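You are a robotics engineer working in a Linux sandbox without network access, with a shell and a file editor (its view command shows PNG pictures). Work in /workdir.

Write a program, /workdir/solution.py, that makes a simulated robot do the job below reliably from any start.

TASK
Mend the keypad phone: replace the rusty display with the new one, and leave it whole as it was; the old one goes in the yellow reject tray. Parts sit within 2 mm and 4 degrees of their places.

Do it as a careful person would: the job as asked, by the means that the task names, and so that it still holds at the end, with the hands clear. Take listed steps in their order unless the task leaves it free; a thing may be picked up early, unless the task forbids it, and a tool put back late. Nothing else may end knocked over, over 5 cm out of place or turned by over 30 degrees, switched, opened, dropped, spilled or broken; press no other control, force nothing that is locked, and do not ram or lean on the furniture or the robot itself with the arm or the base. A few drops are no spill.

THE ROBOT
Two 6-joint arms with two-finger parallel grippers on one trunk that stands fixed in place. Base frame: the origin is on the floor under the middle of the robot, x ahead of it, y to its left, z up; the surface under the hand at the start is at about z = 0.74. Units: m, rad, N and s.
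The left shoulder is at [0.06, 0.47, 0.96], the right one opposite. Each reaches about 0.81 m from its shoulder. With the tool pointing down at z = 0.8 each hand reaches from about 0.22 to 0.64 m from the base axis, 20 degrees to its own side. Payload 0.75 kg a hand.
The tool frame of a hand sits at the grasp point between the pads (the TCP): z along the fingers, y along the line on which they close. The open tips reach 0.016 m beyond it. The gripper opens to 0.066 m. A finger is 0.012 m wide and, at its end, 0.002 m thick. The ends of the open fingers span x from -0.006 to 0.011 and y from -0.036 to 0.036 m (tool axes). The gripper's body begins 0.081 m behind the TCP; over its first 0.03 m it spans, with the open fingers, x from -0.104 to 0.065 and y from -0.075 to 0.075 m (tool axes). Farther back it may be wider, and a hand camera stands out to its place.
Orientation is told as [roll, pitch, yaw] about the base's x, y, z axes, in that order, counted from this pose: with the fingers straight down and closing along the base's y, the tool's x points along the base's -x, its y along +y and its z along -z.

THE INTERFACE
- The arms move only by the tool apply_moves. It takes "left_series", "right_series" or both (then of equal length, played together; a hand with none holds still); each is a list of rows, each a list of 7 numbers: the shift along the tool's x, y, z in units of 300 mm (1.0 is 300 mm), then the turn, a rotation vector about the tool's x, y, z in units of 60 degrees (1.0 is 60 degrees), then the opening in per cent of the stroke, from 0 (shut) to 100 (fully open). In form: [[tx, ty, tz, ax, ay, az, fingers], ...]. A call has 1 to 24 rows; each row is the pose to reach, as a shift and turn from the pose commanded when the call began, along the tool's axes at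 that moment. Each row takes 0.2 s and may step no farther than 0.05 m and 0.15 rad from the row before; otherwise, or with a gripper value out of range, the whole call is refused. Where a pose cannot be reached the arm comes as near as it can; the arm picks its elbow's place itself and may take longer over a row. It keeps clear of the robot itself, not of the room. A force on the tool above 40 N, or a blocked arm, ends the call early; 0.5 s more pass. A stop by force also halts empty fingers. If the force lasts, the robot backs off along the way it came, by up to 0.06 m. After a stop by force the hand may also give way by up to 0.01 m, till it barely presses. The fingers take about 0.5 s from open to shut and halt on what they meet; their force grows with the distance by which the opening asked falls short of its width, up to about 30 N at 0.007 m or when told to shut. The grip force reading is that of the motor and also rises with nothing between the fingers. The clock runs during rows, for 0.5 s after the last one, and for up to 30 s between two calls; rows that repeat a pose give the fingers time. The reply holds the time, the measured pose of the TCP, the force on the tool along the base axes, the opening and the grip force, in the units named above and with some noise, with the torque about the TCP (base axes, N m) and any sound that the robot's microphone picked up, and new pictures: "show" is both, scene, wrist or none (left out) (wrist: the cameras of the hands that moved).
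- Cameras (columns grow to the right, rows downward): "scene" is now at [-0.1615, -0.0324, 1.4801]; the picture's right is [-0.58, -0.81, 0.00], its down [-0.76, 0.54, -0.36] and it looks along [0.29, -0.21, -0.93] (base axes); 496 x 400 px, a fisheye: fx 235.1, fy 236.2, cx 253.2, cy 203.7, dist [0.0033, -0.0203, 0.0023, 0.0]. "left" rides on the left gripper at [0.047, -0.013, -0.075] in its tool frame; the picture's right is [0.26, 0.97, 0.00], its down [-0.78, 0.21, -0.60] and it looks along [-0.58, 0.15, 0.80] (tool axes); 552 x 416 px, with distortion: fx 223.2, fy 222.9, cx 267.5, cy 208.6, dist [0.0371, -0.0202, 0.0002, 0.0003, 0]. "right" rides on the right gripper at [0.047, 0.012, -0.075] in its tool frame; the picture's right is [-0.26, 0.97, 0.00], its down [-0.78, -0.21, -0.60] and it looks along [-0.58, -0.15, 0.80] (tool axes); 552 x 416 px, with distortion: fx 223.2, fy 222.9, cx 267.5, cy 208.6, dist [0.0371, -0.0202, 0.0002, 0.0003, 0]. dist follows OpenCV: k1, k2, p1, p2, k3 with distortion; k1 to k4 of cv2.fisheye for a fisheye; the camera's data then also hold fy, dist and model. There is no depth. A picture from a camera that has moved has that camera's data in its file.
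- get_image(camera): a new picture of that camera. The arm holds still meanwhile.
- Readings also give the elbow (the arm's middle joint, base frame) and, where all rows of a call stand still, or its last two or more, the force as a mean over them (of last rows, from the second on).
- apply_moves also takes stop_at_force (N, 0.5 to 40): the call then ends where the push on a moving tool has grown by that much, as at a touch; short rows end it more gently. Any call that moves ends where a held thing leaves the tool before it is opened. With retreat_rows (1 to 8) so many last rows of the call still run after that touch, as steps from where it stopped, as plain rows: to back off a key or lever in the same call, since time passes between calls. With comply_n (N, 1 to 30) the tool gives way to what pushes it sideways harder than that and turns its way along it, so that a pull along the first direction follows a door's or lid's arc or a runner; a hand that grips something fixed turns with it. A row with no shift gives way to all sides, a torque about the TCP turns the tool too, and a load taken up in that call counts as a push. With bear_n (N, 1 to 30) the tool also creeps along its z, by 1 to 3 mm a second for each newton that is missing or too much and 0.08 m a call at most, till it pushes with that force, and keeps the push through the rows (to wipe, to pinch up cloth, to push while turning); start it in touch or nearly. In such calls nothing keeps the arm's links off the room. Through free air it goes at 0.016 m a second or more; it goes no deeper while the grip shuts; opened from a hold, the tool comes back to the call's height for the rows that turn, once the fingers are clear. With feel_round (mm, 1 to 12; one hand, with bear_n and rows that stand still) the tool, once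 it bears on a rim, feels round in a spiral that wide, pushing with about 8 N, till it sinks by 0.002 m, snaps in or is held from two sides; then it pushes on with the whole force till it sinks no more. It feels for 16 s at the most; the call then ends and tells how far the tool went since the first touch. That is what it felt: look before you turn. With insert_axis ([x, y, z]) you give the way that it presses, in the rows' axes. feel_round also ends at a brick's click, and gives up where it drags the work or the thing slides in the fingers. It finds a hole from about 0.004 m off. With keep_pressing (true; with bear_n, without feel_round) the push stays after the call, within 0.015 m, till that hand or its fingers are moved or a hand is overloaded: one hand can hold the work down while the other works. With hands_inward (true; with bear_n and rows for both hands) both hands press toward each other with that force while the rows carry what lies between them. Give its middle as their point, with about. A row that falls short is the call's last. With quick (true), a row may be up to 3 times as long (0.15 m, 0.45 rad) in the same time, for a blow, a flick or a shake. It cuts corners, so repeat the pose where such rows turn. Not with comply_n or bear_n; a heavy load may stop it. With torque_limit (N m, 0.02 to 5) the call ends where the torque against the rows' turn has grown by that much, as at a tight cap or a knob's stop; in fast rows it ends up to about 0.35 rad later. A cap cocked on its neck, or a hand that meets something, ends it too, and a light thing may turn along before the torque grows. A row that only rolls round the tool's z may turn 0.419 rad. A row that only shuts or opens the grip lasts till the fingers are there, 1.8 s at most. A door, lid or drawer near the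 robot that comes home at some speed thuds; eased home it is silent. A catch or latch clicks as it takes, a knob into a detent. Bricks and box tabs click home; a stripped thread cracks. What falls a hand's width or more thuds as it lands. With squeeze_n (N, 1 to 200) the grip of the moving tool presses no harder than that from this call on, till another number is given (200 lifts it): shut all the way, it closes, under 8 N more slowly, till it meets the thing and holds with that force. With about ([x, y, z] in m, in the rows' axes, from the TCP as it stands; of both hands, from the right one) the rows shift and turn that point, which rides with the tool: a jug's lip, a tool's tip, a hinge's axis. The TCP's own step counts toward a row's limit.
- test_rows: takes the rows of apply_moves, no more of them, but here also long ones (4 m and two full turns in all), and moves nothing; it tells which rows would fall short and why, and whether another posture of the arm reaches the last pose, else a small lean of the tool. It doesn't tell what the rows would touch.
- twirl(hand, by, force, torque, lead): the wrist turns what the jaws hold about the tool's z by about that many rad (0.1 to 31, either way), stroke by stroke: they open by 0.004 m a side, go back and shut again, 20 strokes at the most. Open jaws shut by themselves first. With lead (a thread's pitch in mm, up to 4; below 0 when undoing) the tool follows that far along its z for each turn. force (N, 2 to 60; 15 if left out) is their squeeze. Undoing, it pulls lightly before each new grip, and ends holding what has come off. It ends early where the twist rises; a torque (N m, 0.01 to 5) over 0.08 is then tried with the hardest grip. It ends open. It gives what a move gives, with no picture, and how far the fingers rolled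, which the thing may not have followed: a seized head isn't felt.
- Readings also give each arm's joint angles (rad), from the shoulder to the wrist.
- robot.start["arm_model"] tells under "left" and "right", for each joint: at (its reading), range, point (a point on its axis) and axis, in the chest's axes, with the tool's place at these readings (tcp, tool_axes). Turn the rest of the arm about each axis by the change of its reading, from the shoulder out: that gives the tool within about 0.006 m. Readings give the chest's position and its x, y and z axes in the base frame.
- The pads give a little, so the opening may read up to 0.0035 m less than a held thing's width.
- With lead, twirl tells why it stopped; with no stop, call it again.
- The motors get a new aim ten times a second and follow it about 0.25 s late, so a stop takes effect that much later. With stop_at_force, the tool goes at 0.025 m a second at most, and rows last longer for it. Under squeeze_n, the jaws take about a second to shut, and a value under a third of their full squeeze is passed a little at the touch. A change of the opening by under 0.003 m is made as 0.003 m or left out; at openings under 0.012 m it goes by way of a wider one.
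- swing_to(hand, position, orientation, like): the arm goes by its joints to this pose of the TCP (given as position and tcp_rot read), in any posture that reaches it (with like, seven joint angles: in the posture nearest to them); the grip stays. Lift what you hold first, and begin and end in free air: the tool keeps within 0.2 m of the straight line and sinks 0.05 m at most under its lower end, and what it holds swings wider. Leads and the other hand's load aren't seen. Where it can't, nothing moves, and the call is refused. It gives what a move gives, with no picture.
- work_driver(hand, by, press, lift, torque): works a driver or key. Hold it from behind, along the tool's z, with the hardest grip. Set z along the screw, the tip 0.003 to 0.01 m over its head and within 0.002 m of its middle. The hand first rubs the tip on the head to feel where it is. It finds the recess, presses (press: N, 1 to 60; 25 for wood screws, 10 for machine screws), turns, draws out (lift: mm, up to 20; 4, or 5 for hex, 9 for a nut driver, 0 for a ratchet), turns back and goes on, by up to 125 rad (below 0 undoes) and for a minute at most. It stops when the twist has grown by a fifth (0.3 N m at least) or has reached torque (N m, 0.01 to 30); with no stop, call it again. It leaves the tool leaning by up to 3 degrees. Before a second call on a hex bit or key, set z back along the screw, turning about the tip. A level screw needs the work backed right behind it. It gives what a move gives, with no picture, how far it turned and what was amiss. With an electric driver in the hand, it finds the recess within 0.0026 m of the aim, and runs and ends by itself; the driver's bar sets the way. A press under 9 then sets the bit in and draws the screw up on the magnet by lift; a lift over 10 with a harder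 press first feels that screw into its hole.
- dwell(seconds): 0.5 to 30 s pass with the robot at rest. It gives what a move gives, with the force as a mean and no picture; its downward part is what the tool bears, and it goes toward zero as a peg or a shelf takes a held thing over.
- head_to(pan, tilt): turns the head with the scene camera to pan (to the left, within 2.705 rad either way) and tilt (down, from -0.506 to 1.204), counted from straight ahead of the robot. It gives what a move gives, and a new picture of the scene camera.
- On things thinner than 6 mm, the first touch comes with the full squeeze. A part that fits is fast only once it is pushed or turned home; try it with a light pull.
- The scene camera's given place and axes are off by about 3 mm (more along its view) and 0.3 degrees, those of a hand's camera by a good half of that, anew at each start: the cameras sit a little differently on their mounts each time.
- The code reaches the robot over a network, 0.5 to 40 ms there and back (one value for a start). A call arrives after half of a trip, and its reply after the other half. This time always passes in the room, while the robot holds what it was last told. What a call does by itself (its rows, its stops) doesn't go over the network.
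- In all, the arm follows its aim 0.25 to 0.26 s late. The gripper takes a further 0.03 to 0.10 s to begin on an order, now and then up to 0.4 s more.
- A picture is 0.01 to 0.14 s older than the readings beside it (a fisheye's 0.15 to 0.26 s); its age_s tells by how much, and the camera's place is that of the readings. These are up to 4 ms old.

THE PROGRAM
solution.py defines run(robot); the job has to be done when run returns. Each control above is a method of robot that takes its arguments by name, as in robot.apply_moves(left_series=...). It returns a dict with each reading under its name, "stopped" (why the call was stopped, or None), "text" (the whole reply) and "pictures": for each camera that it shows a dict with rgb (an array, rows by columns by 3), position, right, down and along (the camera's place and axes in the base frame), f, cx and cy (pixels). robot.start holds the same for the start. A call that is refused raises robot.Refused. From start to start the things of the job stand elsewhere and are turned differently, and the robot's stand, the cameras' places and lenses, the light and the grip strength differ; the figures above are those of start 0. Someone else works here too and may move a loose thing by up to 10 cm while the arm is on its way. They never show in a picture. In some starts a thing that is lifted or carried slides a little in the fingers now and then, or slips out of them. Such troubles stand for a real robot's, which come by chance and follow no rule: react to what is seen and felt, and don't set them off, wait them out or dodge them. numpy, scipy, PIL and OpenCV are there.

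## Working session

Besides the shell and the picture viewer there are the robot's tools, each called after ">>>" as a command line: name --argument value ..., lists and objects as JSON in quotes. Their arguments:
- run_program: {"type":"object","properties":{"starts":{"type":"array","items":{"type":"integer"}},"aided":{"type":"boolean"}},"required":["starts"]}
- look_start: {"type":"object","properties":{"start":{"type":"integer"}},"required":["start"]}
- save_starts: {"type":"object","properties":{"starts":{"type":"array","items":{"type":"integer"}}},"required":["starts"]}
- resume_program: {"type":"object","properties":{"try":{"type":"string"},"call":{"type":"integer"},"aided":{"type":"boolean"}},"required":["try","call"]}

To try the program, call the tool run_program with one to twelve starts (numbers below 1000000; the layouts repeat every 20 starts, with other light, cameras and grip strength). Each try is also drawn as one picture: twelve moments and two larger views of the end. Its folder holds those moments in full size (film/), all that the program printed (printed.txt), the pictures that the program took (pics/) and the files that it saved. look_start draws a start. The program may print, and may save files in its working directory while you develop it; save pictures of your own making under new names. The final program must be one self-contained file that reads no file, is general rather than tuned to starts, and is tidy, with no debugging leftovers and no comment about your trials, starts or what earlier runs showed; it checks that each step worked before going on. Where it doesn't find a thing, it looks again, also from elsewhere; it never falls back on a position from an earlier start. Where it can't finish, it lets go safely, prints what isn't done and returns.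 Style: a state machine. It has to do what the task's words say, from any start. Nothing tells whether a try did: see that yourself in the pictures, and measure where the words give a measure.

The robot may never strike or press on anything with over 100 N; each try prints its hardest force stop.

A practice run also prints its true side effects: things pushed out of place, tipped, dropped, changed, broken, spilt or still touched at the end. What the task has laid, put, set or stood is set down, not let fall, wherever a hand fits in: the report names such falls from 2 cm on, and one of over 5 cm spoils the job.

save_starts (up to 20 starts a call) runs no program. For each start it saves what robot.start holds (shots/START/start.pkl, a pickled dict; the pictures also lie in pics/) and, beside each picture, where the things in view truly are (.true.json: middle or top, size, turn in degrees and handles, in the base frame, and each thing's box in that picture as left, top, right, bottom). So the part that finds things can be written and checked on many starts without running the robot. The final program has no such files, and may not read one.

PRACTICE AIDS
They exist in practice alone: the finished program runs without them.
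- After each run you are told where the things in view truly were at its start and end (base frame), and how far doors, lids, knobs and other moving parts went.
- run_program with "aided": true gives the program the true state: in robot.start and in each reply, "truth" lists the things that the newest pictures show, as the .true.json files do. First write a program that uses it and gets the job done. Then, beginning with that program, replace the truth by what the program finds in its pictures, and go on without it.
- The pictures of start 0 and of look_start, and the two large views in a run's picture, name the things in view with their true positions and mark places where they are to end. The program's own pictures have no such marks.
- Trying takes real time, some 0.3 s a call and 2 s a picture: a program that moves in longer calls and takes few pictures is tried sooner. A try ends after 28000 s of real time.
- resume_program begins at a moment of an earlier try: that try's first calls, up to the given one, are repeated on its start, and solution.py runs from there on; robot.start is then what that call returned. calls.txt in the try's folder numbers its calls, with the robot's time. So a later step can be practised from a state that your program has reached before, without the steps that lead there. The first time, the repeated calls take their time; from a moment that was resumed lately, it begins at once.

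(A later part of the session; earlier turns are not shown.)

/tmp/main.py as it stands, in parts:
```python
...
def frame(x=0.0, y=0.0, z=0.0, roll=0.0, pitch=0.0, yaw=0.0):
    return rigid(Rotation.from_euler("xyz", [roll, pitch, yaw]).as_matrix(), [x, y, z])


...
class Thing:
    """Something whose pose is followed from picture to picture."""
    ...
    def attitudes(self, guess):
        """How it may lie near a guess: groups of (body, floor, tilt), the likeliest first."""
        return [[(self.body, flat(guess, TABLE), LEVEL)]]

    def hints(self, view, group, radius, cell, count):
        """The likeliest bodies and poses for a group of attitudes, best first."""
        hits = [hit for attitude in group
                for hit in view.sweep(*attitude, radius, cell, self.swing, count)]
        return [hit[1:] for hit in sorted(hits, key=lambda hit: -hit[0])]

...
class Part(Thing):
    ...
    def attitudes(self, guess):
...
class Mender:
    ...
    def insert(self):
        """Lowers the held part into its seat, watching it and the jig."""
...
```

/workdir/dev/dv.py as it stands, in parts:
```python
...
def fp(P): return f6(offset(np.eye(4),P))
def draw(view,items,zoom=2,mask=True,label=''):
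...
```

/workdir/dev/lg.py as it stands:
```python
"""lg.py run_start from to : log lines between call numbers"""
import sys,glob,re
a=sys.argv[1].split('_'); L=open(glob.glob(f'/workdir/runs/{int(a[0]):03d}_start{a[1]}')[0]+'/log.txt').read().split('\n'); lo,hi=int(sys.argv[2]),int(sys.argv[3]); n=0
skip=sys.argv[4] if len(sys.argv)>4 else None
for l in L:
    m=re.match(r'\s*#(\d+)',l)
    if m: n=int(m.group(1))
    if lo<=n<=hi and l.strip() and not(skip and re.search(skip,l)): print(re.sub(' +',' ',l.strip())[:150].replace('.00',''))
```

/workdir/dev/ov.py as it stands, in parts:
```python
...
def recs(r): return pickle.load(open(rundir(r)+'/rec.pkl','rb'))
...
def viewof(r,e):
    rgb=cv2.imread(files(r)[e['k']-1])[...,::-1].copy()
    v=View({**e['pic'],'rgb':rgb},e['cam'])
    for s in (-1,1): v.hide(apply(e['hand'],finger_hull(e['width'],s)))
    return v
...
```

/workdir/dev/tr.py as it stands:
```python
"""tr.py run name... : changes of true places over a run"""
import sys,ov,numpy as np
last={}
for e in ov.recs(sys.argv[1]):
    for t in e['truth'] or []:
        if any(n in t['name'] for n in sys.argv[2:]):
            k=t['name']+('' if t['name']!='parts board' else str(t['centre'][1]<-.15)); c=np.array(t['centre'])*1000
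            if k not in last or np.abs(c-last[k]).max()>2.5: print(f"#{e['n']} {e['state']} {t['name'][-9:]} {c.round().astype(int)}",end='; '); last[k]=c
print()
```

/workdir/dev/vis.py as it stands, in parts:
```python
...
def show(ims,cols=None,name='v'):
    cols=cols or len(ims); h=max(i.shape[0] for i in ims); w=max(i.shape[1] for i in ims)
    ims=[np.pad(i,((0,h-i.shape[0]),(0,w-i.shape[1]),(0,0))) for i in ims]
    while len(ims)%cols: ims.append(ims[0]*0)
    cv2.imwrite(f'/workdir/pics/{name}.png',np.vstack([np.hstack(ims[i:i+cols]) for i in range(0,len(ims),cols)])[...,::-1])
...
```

View /workdir/pics/v.png

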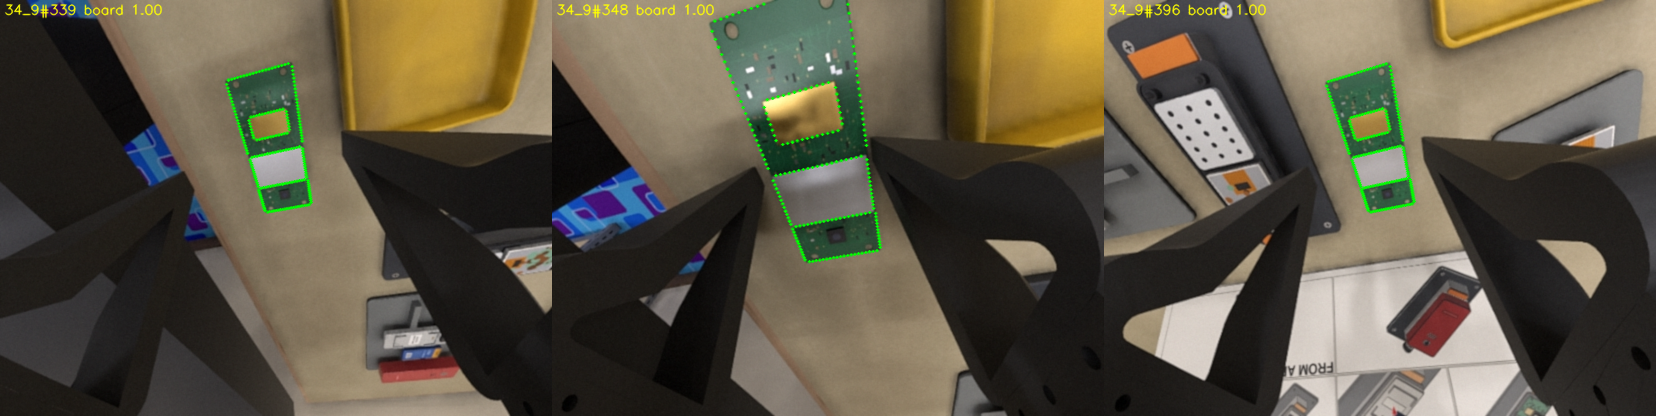

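```bash
cd /workdir; python3 dev/lg.py 34_14 325 340 'open|steer|^move' | cut -c1-135; cat > /tmp/tray.py <<'E'
import sys; sys.path.insert(0,'/workdir/dev')
from ov import *
R=recs('34_14'); ims=[]
for n in (416,422):
    e=[e for e in R if e['n']==n and e['name']=='reject tray'][0]; v=viewof('34_14',e); t=Thing('t',TRAY)
    hs=t.hints(v,t.attitudes(e['pose'])[0],110,t.cell,3)
    fits=[v.fit(TRAY,p,t.doubt,e['blockers'],10) for p in [h[1] for h in hs]+[frame(301,84,738,yaw=.05)]]
    for h,f in zip(hs+[hs[0]],fits): print(n,fp(h[1]),'->',fp(f.pose),f'{f.score:.2f} {f.count} {f.firm:.2f}')
    ims.append(draw(v,[(TRAY,fits[-1].pose,e['blockers'])],1.5))
show(ims,2)
E
python3 /tmp/tray.py; cd dev; python3 tr.py 34_19 'front shell' | tail -5; python3 lg.py 34_19 755 830 'open|n1 ' | cut -c1-130 | grep -v '^move \[-\?[01]\|^steer \[-\?0'
```

```text
#328 == look board > rails
move [1.56 1.44 0.32 | 0 2 -0] f [ 2.7 2. -0.9]
#330 board ok 1/214/1.0 n7 [355.59 -214.81 755.35 | 2 -4 27] T[ 356 -222] z755 y0 t0
#330 == look rusty display > reject tray
move [0.50 -0.23 1.12 | -3 -1 -3] f [ 0.2 0.6 -1.5]
move [-1.08 0.54 1 | -2 -2 1] f [-1.7 2.8 0. ]
#335 reject tray ok 0.94/86/0.7 n2 [308.01 89.70 736.40 | 23 108 64] T[305 80] z740 y3 t0
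level left [9.47 -1.68 0 | -20 -109 1] trim [ 42. -34. 77. -110. -108. 127.]
move [0.79 -0.31 0.33 | 2 -3 4] f [-0.7 -0.3 -1.4]
move [-1.19 0.94 -0.94 | -2 -2 1] f [-2.3 -3.1 0.4]
#339 rusty display ok 0.97/187/0.9 n5 [403.99 -104.01 767.83 | 6 2 19] T[ 406 -110] z769 y0 t0
#339 == pick rusty display > reject tray
plan right 0.15 [317.48 88.02 744 | 0 0 1266]
move [0.43 0.03 0.38 | 4 -1 -2] f [ 3. 2.6 -1.5]
416 [297.16 82.88 740.00 | 0 0 70] -> [298.52 83.15 738.76 | 1 5 70] 1.00 37 0.62
416 [295.53 106.01 740.00 | 0 0 70] -> [296.99 106.11 739.00 | 4 4 69] 0.43 49 0.00
416 [299.15 54.62 740.00 | 0 0 -50] -> [300.30 54.69 739.23 | 3 3 57] 0.54 37 0.00
416 [297.16 82.88 740.00 | 0 0 70] -> [298.57 83.18 738.67 | 2 -2 70] 1.00 37 0.62
422 [298.05 82.96 740.00 | 0 0 67] -> [298.23 82.99 737.90 | -4 1 69] 1.00 43 0.81
422 [403.86 159.80 740.00 | 0 0 1507] -> [403.87 159.48 739.58 | -30 -26 1534] 0.56 45 0.00
422 [275.10 78.83 740.00 | 0 0 187] -> [277.36 79.44 741.48 | -6 15 172] 0.34 32 0.25
422 [298.05 82.96 740.00 | 0 0 67] -> [298.27 83.01 737.87 | -2 -1 69] 1.00 43 0.81
#7 survey ont shell [ 385 -110  771]; #845 look ont shell [ 385 -117  771]; 
steer [1.05 0.19 0.19 | -7 6 -3] f [-1.9 -0.6 -0.1]
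-- lift
#769 == insert chassis > jig
DROP chassis -50
PRINT chassis to jig: let fall
#772 == recover chassis > jig
-- release
#775 == look chassis > jig
#777 chassis^ ok 0.96/96/0.7 n4 [373.96 -206.24 740.73 | 132 -38 -36] T[ 373 -203] z736 y177 t152
#777 chassis^ ok 0.99/96/0.8 n13 [372.89 -203.16 749.06 | -451 88 -56] T[ 373 -203] z736 y177 t152
#779 chassis^ ok 0.82/96/0.6 n2 [374.35 -202.70 750.22 | -156 -576 3078] T[ 373 -203] z736 y177 t152
#779 chassis^ ok 0.83/96/0.5 n8 [373.11 -203.85 754.55 | -732 55 -30] T[ 373 -203] z736 y177 t152
#779 == salvage chassis > jig
grasps 108 2.5 b3.5 [-12 3.91 -6.76 | 400 0 0] 2.6 b3.4 [-6 3.46 -5.69 | 398 -247 -50]
#780 == rescue chassis > jig
PRINT chassis to jig: the fingers do not get round it
#787 == recover chassis > jig
-- release
#790 == look chassis > jig
#792 chassis^ ok 0.94/96/0.7 n3 [373.93 -204.37 748.71 | -687 4 -49] T[ 373 -203] z736 y177 t152
#792 chassis^ ok 0.94/96/0.7 n10 [373.93 -204.37 748.71 | -687 4 -49] T[ 373 -203] z736 y177 t152
#792 == salvage chassis > jig
#793 rails ok 0.92/65/0.2 n2 [355.04 -319.38 741.16 | -0 -6 12]
grasps 126 3.2 b2.4 [18 3.48 -5.74 | 400 0 0] 3.4 b2.4 [24 3.48 -5.74 | 400 0 0]
#793 == rescue chassis > jig
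#805 chassis^ ok 0.89/57/0.4 n4 [370.03 -201.26 751.19 | -664 -0 -35] T[ 373 -202] z738 y178 t155
-- lift
#807 == turn_over chassis > jig
#813 chassis ok 0.92/204/0.9 n3 [356.46 -7.26 883.39 | -1355 -27 41] T[350 1] z866 y1 t76
## heard: pop
#829 == put_aside chassis > jig
aside None [418 -12 740 | 0 0 0]
#829 == lay chassis > jig
-- touch_down
-- release
```

View /workdir/pics/v.png

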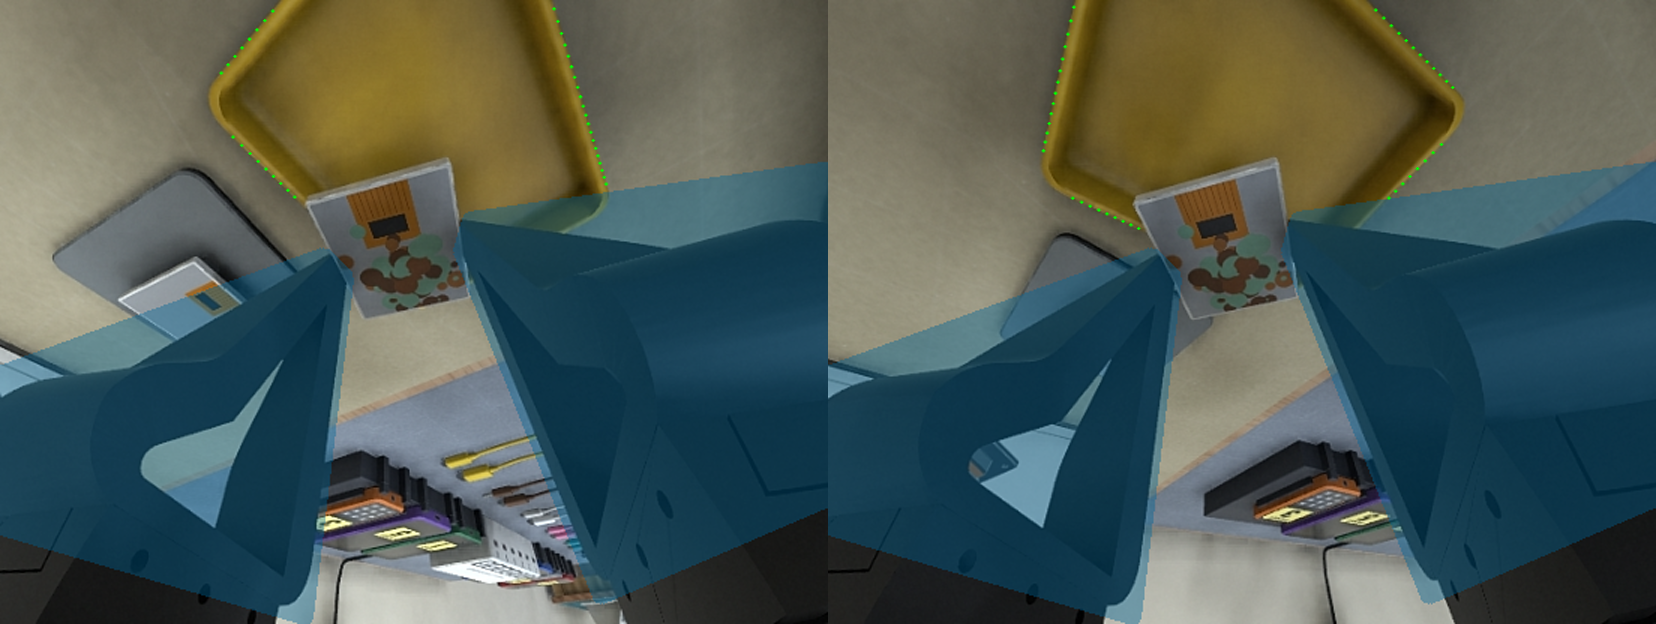

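```bash
cd /workdir; wc src/*; cat src/a_base.py src/b_shapes.py src/c_view.py
```

```text
   91   419  3029 src/a_base.py
  147  1141  7407 src/b_shapes.py
  166  1192  9474 src/c_view.py
  237  1430 12077 src/d_arm.py
  210  1375 10438 src/e_things.py
  654  3473 30540 src/f_mender.py
 1505  9030 72965 total
"""Mends the keypad phone: its rusty display is swapped for the new one.

Cover, battery, chassis and board are lifted out and laid on the rails, the rusty
display goes into the reject tray, and the new display and the four parts go back in.
Every thing is located by fitting a model of its edges to the hand cameras' pictures.

Lengths are in mm and angles in rad. A pose is a 4 x 4 matrix. A thing's own frame sits
at the middle of its underside, x along the phone toward its lens, z up. A hand's frame
sits between its fingertips, with the base's axes when the fingers point down.
"""
import re
from collections import namedtuple
from itertools import chain, permutations, product

import cv2
import numpy as np
from numpy.linalg import inv, norm, solve
from scipy.ndimage import gaussian_filter1d
from scipy.spatial.transform import Rotation

TABLE = 740.0                   # height of the table top
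TABLE_EDGE = 238.0              # x from which on there is table


class Trouble(Exception):
    """A step did not work out; it may be tried again."""


# ---------------------------------------------------------------- geometry

def rigid(rotation, position):
    pose = np.eye(4)
    pose[:3, :3], pose[:3, 3] = rotation, position
    return pose


def frame(x=0.0, y=0.0, z=0.0, roll=0.0, pitch=0.0, yaw=0.0):
    return rigid(Rotation.from_euler("xyz", [roll, pitch, yaw]).as_matrix(), [x, y, z])


def from_axes(axes, position):
    """The pose with these roughly orthogonal axes, at a position given in metres."""
    u, _, v = np.linalg.svd(np.transpose(axes))
    return rigid(u @ v, 1000 * np.array(position))


def twist(vector):
    """The pose that shifts by vector[:3] and turns by the rotation vector vector[3:]."""
    return rigid(Rotation.from_rotvec(vector[3:]).as_matrix(), vector[:3])


def offset(origin, pose):
    """Shift and turn that lead from origin to pose, in origin's axes."""
    change = inv(origin) @ pose
    return np.r_[change[:3, 3], Rotation.from_matrix(change[:3, :3]).as_rotvec()]


def error(pose, goal):
    """Shift and turn that lead from pose to goal, in the base's axes."""
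    turn = Rotation.from_matrix(goal[:3, :3] @ pose[:3, :3].T)
    return np.r_[goal[:3, 3] - pose[:3, 3], turn.as_rotvec()]


def apply(pose, points):
    return np.asarray(points) @ pose[:3, :3].T + pose[:3, 3]


def heading(pose):
    return np.arctan2(pose[1, 0], pose[0, 0])


def quarters(angle):
    """The nearest whole number of quarter turns."""
    return np.round(angle / (np.pi / 2)) * np.pi / 2


def slope(pose):
    return np.arccos(np.clip(pose[2, 2], -1, 1))


def flat(pose, z):
    """The level pose at height z with the place and heading of this one."""
    return frame(pose[0, 3], pose[1, 3], z, yaw=heading(pose))


def spread(shift, tilt, turn=None, rise=None):
    """Covariance of a pose from its standard deviations."""
    rise = shift if rise is None else rise
    turn = tilt if turn is None else turn
    return np.diag(np.square([shift, shift, rise, tilt, tilt, turn]))


# ---------------------------------------------------------------- what things look like

# An edge is told by the mix of red, green and blue that is stronger on its inner side.
# At an edge of the kind ANY, any change of colour will do.
BRIGHT, DARK, PALE, RED, NOT_RED, GREEN, BLUE, ORANGE, YELLOW, GREY, ANY = range(11)
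MIXES = np.array([(.33, .34, .33), (-.33, -.34, -.33), (0, .2, .8), (1, -.5, -.5),
                  (-1, .5, .5), (-.8, 1, -.2), (-1, 0, 1), (1, 0, -1), (.5, .5, -1),
                  (-.9, -.3, .6), (0, .2, .8)], np.float32)

# Columns of a table of edge points. FACING is 1 where the point only shows if the side
# face beside it is turned to the camera, -1 where it only shows if it is not, else 0.
POINT, TANGENT, OUTWARD, COLOUR, FACING = slice(0, 3), slice(3, 6), slice(6, 9), 9, 10

# edges: the table of edge points; solids: boxes (x0, x1, y0, y1, z0, z1) that hide things
Shape = namedtuple("Shape", "edges solids")


def line(start, end, outward, colour, pace=2.0, facing=0):
    start, run = np.array(start, float), np.subtract(end, start)
    count = max(1, round(norm(run) / pace))
    points = start + np.outer((np.arange(count) + 0.5) / count, run)
    return np.c_[points, np.tile(np.r_[run / norm(run), outward, colour, facing], (count, 1))]


def ring(x, y, z, radius, colour, count=12):
    angles = (np.arange(count) + 0.5) * 2 * np.pi / count
    outward = np.c_[np.cos(angles), np.sin(angles), np.zeros(count)]
    return np.c_[[x, y, z] + radius * outward, np.cross([0, 0, 1], outward), outward,
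                 np.tile([colour, 0], (count, 1))]


def patch(x0, x1, half, z, colour, corner=1.0, sides="near far left right", **options):
    """The rim of a level rectangle that reaches from -half to half in y."""
    rims = {"near": ((x0, corner - half, z), (x0, half - corner, z), (-1, 0, 0)),
            "far": ((x1, corner - half, z), (x1, half - corner, z), (1, 0, 0)),
            "left": ((x0 + corner, half, z), (x1 - corner, half, z), (0, 1, 0)),
            "right": ((x0 + corner, -half, z), (x1 - corner, -half, z), (0, -1, 0))}
    return np.vstack([line(*rims[side], colour, **options) for side in sides.split()])


def slab(length, width, height, colour, corner, pace):
    """The outline of an upright box: the foot of its seen faces, the top of the others."""
    return np.vstack([patch(-length / 2, length / 2, width / 2, z, colour, corner,
                            pace=pace, facing=facing) for z, facing in ((0, 1), (height, -1))])


def shape(edges, solids=()):
    return Shape(np.vstack(edges), np.reshape(solids, (-1, 6)).astype(float))


# The jig with the phone's front shell and keypad in it; its frame sits on the table.
JIG = shape(
    [slab(176, 84, 6.5, DARK, 7, 2.5),
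     patch(-69.3, -58.4, 17, 29.1, ORANGE), patch(58.4, 69.3, 17, 29.1, ORANGE),
     *(ring(x, y, 6.5, 3.35, BRIGHT) for x in (-76.4, 76.4) for y in (-32.2, 32.2)),
     patch(-46.4, -6.2, 19.1, 32.9, BRIGHT, 4),
     *(ring(-26.24 + 7.01 * i, 12.03 * j, 32.9, 1.43, DARK, 4)
       for i in range(-2, 3) for j in (-1, 0, 1))],
    [(-57, 57, -24, 24, 26, 29.5), (-69, 69, -16.8, 16.8, 7, 28), (70, 96, -9, 9, 18, 38),
     (-87, 87, -41, 41, 0.3, 6.2), (-45.5, -7, -18.3, 18.3, 29, 32.5)])
RAILS = shape(
    [slab(150, 250, 4, GREY, 10, 4)],
    [(-74, 74, -124, 124, 0.3, 3.7), (-22, -14, -113, 113, 4, 15), (14, 22, -113, 113, 4, 15)])
TRAY = shape(
    [slab(90, 110, 22, YELLOW, 10, 3)],
    [(-44, 44, -54, 54, 0.5, 3.7), (-44, -42, -54, 54, 4, 21), (42, 44, -54, 54, 4, 21),
     (-44, 44, -54, -52, 4, 21), (-44, 44, 52, 54, 4, 21)])

COVER = shape(
    [slab(116, 50, 15.5, RED, 5, 2), ring(38.4, 0, 15.5, 5.56, NOT_RED, 40)],
    [(-57.5, 57.5, -24.5, 24.5, 0, 15)])
BATTERY = shape(
    [patch(-26.5, 18.2, 17, 5.1, BLUE, sides="near left right"),
     patch(18.2, 26.5, 17, 5.1, ORANGE), patch(-22.1, -13.8, 9.2, 5.1, BRIGHT)],
    [(-26, 26, -16.5, 16.5, 0, 4.8)])
CHASSIS = shape(
    [patch(-56, 56, 23, 5, ANY, 4), patch(-23, -8.8, 15.1, 5, BRIGHT),
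     ring(38.5, 0, 9.15, 4.3, DARK, 24)[np.r_[0:5, 19:24]],
     patch(16, 28.9, 9, 7.8, DARK, 3, sides="far", pace=1)],
    [(-55.5, 55.5, -22.5, 22.5, 0.5, 4.5)])
BOARD = shape(
    [patch(-54, -3, 21, 1, GREEN, sides="near left right"),
     patch(27, 54, 21, 1, GREEN, sides="far left right"),
     patch(-1.85, 26.5, 20.2, 3, PALE), patch(-30, -13.7, 13.1, 2.4, ORANGE)],
    [(-53.5, 53.5, -20.5, 20.5, 0, 0.7), (-1.2, 26, -20, 20, 1, 2.7)])
DISPLAY = shape(
    [patch(-23.1, 23.1, 19.15, 4, PALE, facing=-1), patch(-22.1, 21.35, 17.8, 4, DARK),
     patch(-22, -5.45, 7.95, 4, ORANGE, sides="far left right", pace=1.3),
     patch(-13.45, -8.3, 5, 4.2, DARK, pace=1.3)],
    [(-22.5, 22.5, -18.5, 18.5, 0, 3.5)])

# The same parts overturned, each with its frame rolled over. Their points are sparse, so
# that the upright shape explains more edges wherever its marks show.
COVER_OVER = shape([slab(116, 50, 15.5, RED, 5, 2.7)], COVER.solids)
BATTERY_OVER = shape([slab(53, 34, 5, BLUE, 1, 2)], BATTERY.solids)
CHASSIS_OVER = shape([slab(112, 46, 5, ANY, 4, 3)], CHASSIS.solids)
BOARD_OVER = shape([patch(-54, 54, 21, 3, GREEN, pace=2.5)], [(-53.5, 53.5, -20.5, 20.5, 2, 2.7)])
DISPLAY_OVER = shape(
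    [slab(46.2, 38.3, 4, PALE, 1, 4), patch(-21.6, 21.6, 17.6, 4, DARK, pace=4)], DISPLAY.solids)


def finger_lines(width, side):
    """Tip corners of a finger, and how its near and far outlines run up from them."""
    y = side * width / 2
    return (np.array([-4.67, y + side * 3.89, 0]), np.array([-6.36, side * 11.71, 30]),
            np.array([4.67, y, 0]), np.array([11.0, side * 3.07, 30]))


def finger_hull(width, side):
    """Points whose hull covers a finger as the hand's camera sees it."""
    near, near_run, far, far_run = finger_lines(width, side)
    return [near, far, near + 1.2 * near_run, far + 2.5 * far_run,
            near + (-15, side * 45, 58), near + (-12, side * 110, 58), far + (30, side * 90, 55)]


def hand_points(width):
    """Points on the fingers and the gripper's body that may bump into things."""
    points = [(x, y, 97) for x in (-65, 20, 104) for y in (-75, 0, 75)]
    for side, z in product((-1, 1), (0, 6, 12, 20, 28, 36, 45, 55)):
        near, near_run, far, far_run = finger_lines(width, side)
        near, far = near + z / 30 * near_run, far + z / 30 * far_run
        points += product((near[0], 0, far[0]), (near[1], side * width / 2), (z,))
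    return np.array(points)


def way_in(grasp):
    """The direction from which fingers come to this grasp: square to the part, and between them."""
    return grasp[:3, :3] @ (grasp[2, :3] * (1, 0, 1))


def relief(solids, pose, points):
    """How far each point is over the boxes of a level thing; infinite beside them."""
    local = apply(inv(pose), points)[..., None, :]
    over = np.all((local[..., :2] > solids[:, 0:4:2] - 1) & (local[..., :2] < solids[:, 1:4:2] + 1), -1)
    return np.where(over, local[..., 2] - solids[:, 5], np.inf).min(axis=-1)


def fingers(width):
    edges = []
    for side in (-1, 1):
        near, near_run, far, far_run = finger_lines(width, side)
        edges += [line(far - (1.2, 0, 0), far - (8.2, 0, 0), (0, -side, -1), DARK, 0.9),
                  line(near + 0.08 * near_run, near + near_run, (-1, 0, 0), DARK, 1.5),
                  line(far + 0.08 * far_run, far + far_run, (1, -side, 0), DARK, 1.5)]
    return shape(edges)


# ---------------------------------------------------------------- seeing

# score: the share of the edge points in view that were found; count: how many were in view;
# firm: the same share for the body's ends or its sides, whichever did worse
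Fit = namedtuple("Fit", "body pose cov score count firm")


class View:
    """One picture and the pose of the camera that took it."""

    def __init__(self, picture, pose):
        self.picture, self.pose = picture, pose
        rgb = picture["rgb"].astype(np.float32)
        self.rgb = rgb * (150 / max(np.percentile(rgb, 75), 40))
        self.hidden = np.zeros(rgb.shape[:2], np.uint8)

    def project(self, points):
        """Pixel coordinates of points in the base frame."""
        picture, k = self.picture, self.picture["dist"]
        local = apply(inv(self.pose), points)
        xy = local[..., :2] / np.maximum(local[..., 2:], 1.0)
        r2 = np.sum(xy ** 2, axis=-1, keepdims=True) + 1e-12
        if picture["model"] == "fisheye":
            angle = np.arctan(np.sqrt(r2))
            xy = xy * angle * np.polyval([*k[::-1], 1], angle ** 2) / np.sqrt(r2)
        else:
            r2, skew = np.minimum(r2, 3.0), np.array([k[3], k[2]])
            gain = np.polyval([k[4], k[1], k[0], 1], r2) + 2 * (xy @ skew)[..., None]
            xy = xy * gain + r2 * skew
        return xy * [picture["f"], picture["fy"]] + [picture["cx"], picture["cy"]]

    def hide(self, points):
        """Marks what lies behind the hull of these points as hidden."""
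        hull = cv2.convexHull(np.clip(self.project(points), -3000, 3000).astype(np.int32))
        cv2.fillConvexPoly(self.hidden, hull, 1)
        cv2.polylines(self.hidden, [hull], True, 1, 9)

    def shows(self, pixels):
        rows, columns = self.hidden.shape
        inside = np.all((pixels > 3) & (pixels < [columns - 4, rows - 4]), axis=-1)
        u, v = np.moveaxis(np.clip(pixels, 0, [columns - 1, rows - 1]).astype(int), -1, 0)
        return inside & (self.hidden[v, u] == 0)

    def sample(self, pixels, blur=0.0):
        rgb = cv2.GaussianBlur(self.rgb, (0, 0), blur) if blur else self.rgb
        return cv2.remap(rgb, pixels.astype(np.float32), None, cv2.INTER_LINEAR,
                         borderMode=cv2.BORDER_REPLICATE)

    def visible(self, body, pose, blockers=()):
        """The edge points of a body that should show; blockers are (solids, pose) pairs."""
        edges, eye = body.edges, self.pose[:3, 3]
        points = apply(pose, edges[:, POINT])
        toward = np.sum(edges[:, OUTWARD] * (apply(inv(pose), eye) - edges[:, POINT]), axis=1)
        keep = self.shows(self.project(points)) & (toward * edges[:, FACING] >= 0)
        for solids, place in [(body.solids, pose), *blockers]:
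            local = apply(inv(place), points)
            ray = apply(inv(place), eye) - local + 1e-9
            for box in solids:
                ends = np.array([(box[0::2] - local) / ray, (box[1::2] - local) / ray])
                enter, leave = ends.min(axis=0).max(axis=1), ends.max(axis=0).min(axis=1)
                keep &= ~((enter < leave) & (leave > 0) & (enter < 1))
        return edges[keep]

    def seek(self, edges, pose, reach):
        """Seeks each edge point across its edge: where it is, the normal, and a weight."""
        pixels = self.project(apply(pose, edges[:, POINT]))
        along, out = (self.project(apply(pose, edges[:, POINT] + 0.1 * edges[:, way])) - pixels
                      for way in (TANGENT, OUTWARD))
        along /= norm(along, axis=1, keepdims=True) + 1e-9
        normal = along[:, ::-1] * [1, -1]
        normal *= np.sign(np.sum(normal * out, axis=1, keepdims=True))
        steps = np.arange(-reach - 2, reach + 2.01, 0.5)
        across = pixels[:, None] + normal[:, None] * steps[:, None]
        profile = np.mean([self.sample(across + k * along[:, None]) for k in (-1.2, 0, 1.2)], 0)
        fall = -2 * gaussian_filter1d(profile, 1.4, axis=1, order=1, mode="nearest")
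        fall = np.where(edges[:, [COLOUR]] == ANY, norm(fall, axis=2) / np.sqrt(3),
                        np.einsum("nsc,nc->ns", fall, MIXES[edges[:, COLOUR].astype(int)]))
        before, here, after = fall[:, :-2], fall[:, 1:-1], fall[:, 2:]
        steps = steps[1:-1]
        peaks = (here >= before) & (here > after) & (here > 2.5) & (np.abs(steps) <= reach)
        merit = peaks * np.sqrt(np.abs(here)) * np.exp(-0.5 * (steps / (0.8 * reach)) ** 2)
        best = np.arange(len(edges)), merit.argmax(axis=1)
        bend = np.minimum(before[best] - 2 * here[best] + after[best], -1e-6)
        shift = steps[best[1]] + 0.5 * np.clip(0.5 * (before - after)[best] / bend, -0.5, 0.5)
        weight = (merit[best] > 0) * np.clip(here[best] / 12, 0.2, 1)
        return pixels + normal * shift[:, None], normal, weight

    def fit(self, body, guess, cov, blockers=(), reach=8.0):
        """The body's most likely pose, given a guess and its covariance (own axes)."""
        change, prior = np.zeros(6), inv(cov)
        probes = np.diag([1e-3] * 3 + [1e-5] * 3)
        for reach in np.geomspace(reach, 2, 3 + int(reach / 3)):
            edges = self.visible(body, guess @ twist(change), blockers)
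            if len(edges) < 15:
                return Fit(body, guess, cov, 0.0, len(edges), 0.0)
            found, normal, weight = self.seek(edges, guess @ twist(change), reach)

            def misses(vector):
                pixels = self.project(apply(guess @ twist(vector), edges[:, POINT]))
                return np.sum((pixels - found) * normal, axis=1)

            miss = misses(change)
            jacobian = np.transpose([(misses(change + p) - miss) / p.sum() for p in probes])
            for scale in np.maximum(reach / np.arange(2, 6), 0.5):
                trust = weight / (1 + (miss / scale) ** 2) ** 2 / max(reach / 3, 1) ** 2
                information = jacobian.T @ (jacobian * trust[:, None]) + prior
                change = change - solve(information, jacobian.T @ (trust * miss) + prior @ change)
                miss = misses(change)
        hits, sides = (np.abs(miss) < 1) & (weight > 0), np.abs(edges[:, OUTWARD][:, :2])
        return Fit(body, guess @ twist(change), inv(information), hits.mean(), len(edges),
                   np.min(hits @ sides / (sides.sum(axis=0) + 5)))

    def laid_on(self, plane, size, cell):
        """The picture laid on a grid in this pose's x-y plane: colours, and where they hold."""
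        steps = cell * np.arange(-size, size + 1)
        grid = np.stack(np.meshgrid(steps, steps, [0], indexing="ij"), axis=-1)[:, :, 0]
        pixels = self.project(apply(plane, grid))
        per_cell = cell * self.picture["f"] / norm((self.pose - plane)[:3, 3])
        return self.sample(pixels, 0.4 * per_cell), self.shows(pixels)

    def sweep(self, body, floor, tilt, radius, cell, swing, count):
        """Tries a tilted body at all places and headings on a floor; gives the best poses."""
        edges = body.edges[body.edges[:, FACING] <= 0]
        edges = edges[::1 + len(edges) // 80]
        points = apply(tilt, [edges[:, POINT] + step for step in
                              (0, 0.1 * edges[:, TANGENT], 0.1 * edges[:, OUTWARD])])
        raised = frame(z=np.median(points[0, :, 2]))
        eye = apply(inv(floor @ raised), self.pose[:3, 3])
        extent = norm(edges[:, :2], axis=1).max()
        inner, margin = int(radius / cell), int(1.2 * extent / cell) + 2
        rgb, valid = self.laid_on(floor @ raised, inner + margin, cell)
        answers = {}
        for colour in set(edges[:, COLOUR]):
            fall = -np.array(np.gradient(rgb @ MIXES[int(colour)]))
            fall *= valid / (norm(fall, axis=0) + 3)
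            for way in range(16):
                match = fall[0] * np.cos(way * np.pi / 8) + fall[1] * np.sin(way * np.pi / 8)
                match = np.maximum(match, -match * (colour == ANY)).astype(np.float32) ** 3
                answers[colour, way] = match + cv2.dilate(match, np.ones((3, 3), np.uint8))
        pace = min(1.5 * cell / extent, 0.15)
        yaws = pace * np.arange(-int(swing / pace), int(swing / pace) + 1)
        size = 2 * inner + 1
        scores = np.zeros((len(yaws), size, size), np.float32)
        for score, yaw in zip(scores, yaws):
            rays = apply(inv(raised) @ frame(yaw=yaw), points) - eye
            spots, along, out = eye[:2] - rays[..., :2] * eye[2] / rays[..., 2:]
            normal = (along - spots)[:, ::-1] * [1, -1]
            normal *= np.sign(np.sum(normal * (out - spots), axis=1, keepdims=True))
            ways = np.rint(np.arctan2(normal[:, 1], normal[:, 0]) * 8 / np.pi).astype(int) % 16
            cells = np.clip(np.rint(spots / cell).astype(int) + margin, 0, 2 * margin)
            for (i, j), colour, way in zip(cells, edges[:, COLOUR], ways):
                score += answers[colour, way][i:i + size, j:j + size]
        found, near = [], int(0.3 * extent / cell) + 1
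        for _ in range(count):
            k, i, j = np.unravel_index(scores.argmax(), scores.shape)
            pose = floor @ frame(cell * (i - inner), cell * (j - inner), yaw=yaws[k]) @ tilt
            found.append((scores[k, i, j] / len(edges), body, pose))
            alike = np.cos(yaws - yaws[k]) > 0
            scores[alike, max(i - near, 0):i + near + 1, max(j - near, 0):j + near + 1] = 0
        return found


def camera_pose(picture):
    return from_axes([picture["right"], picture["down"], picture["along"]], picture["position"])
```

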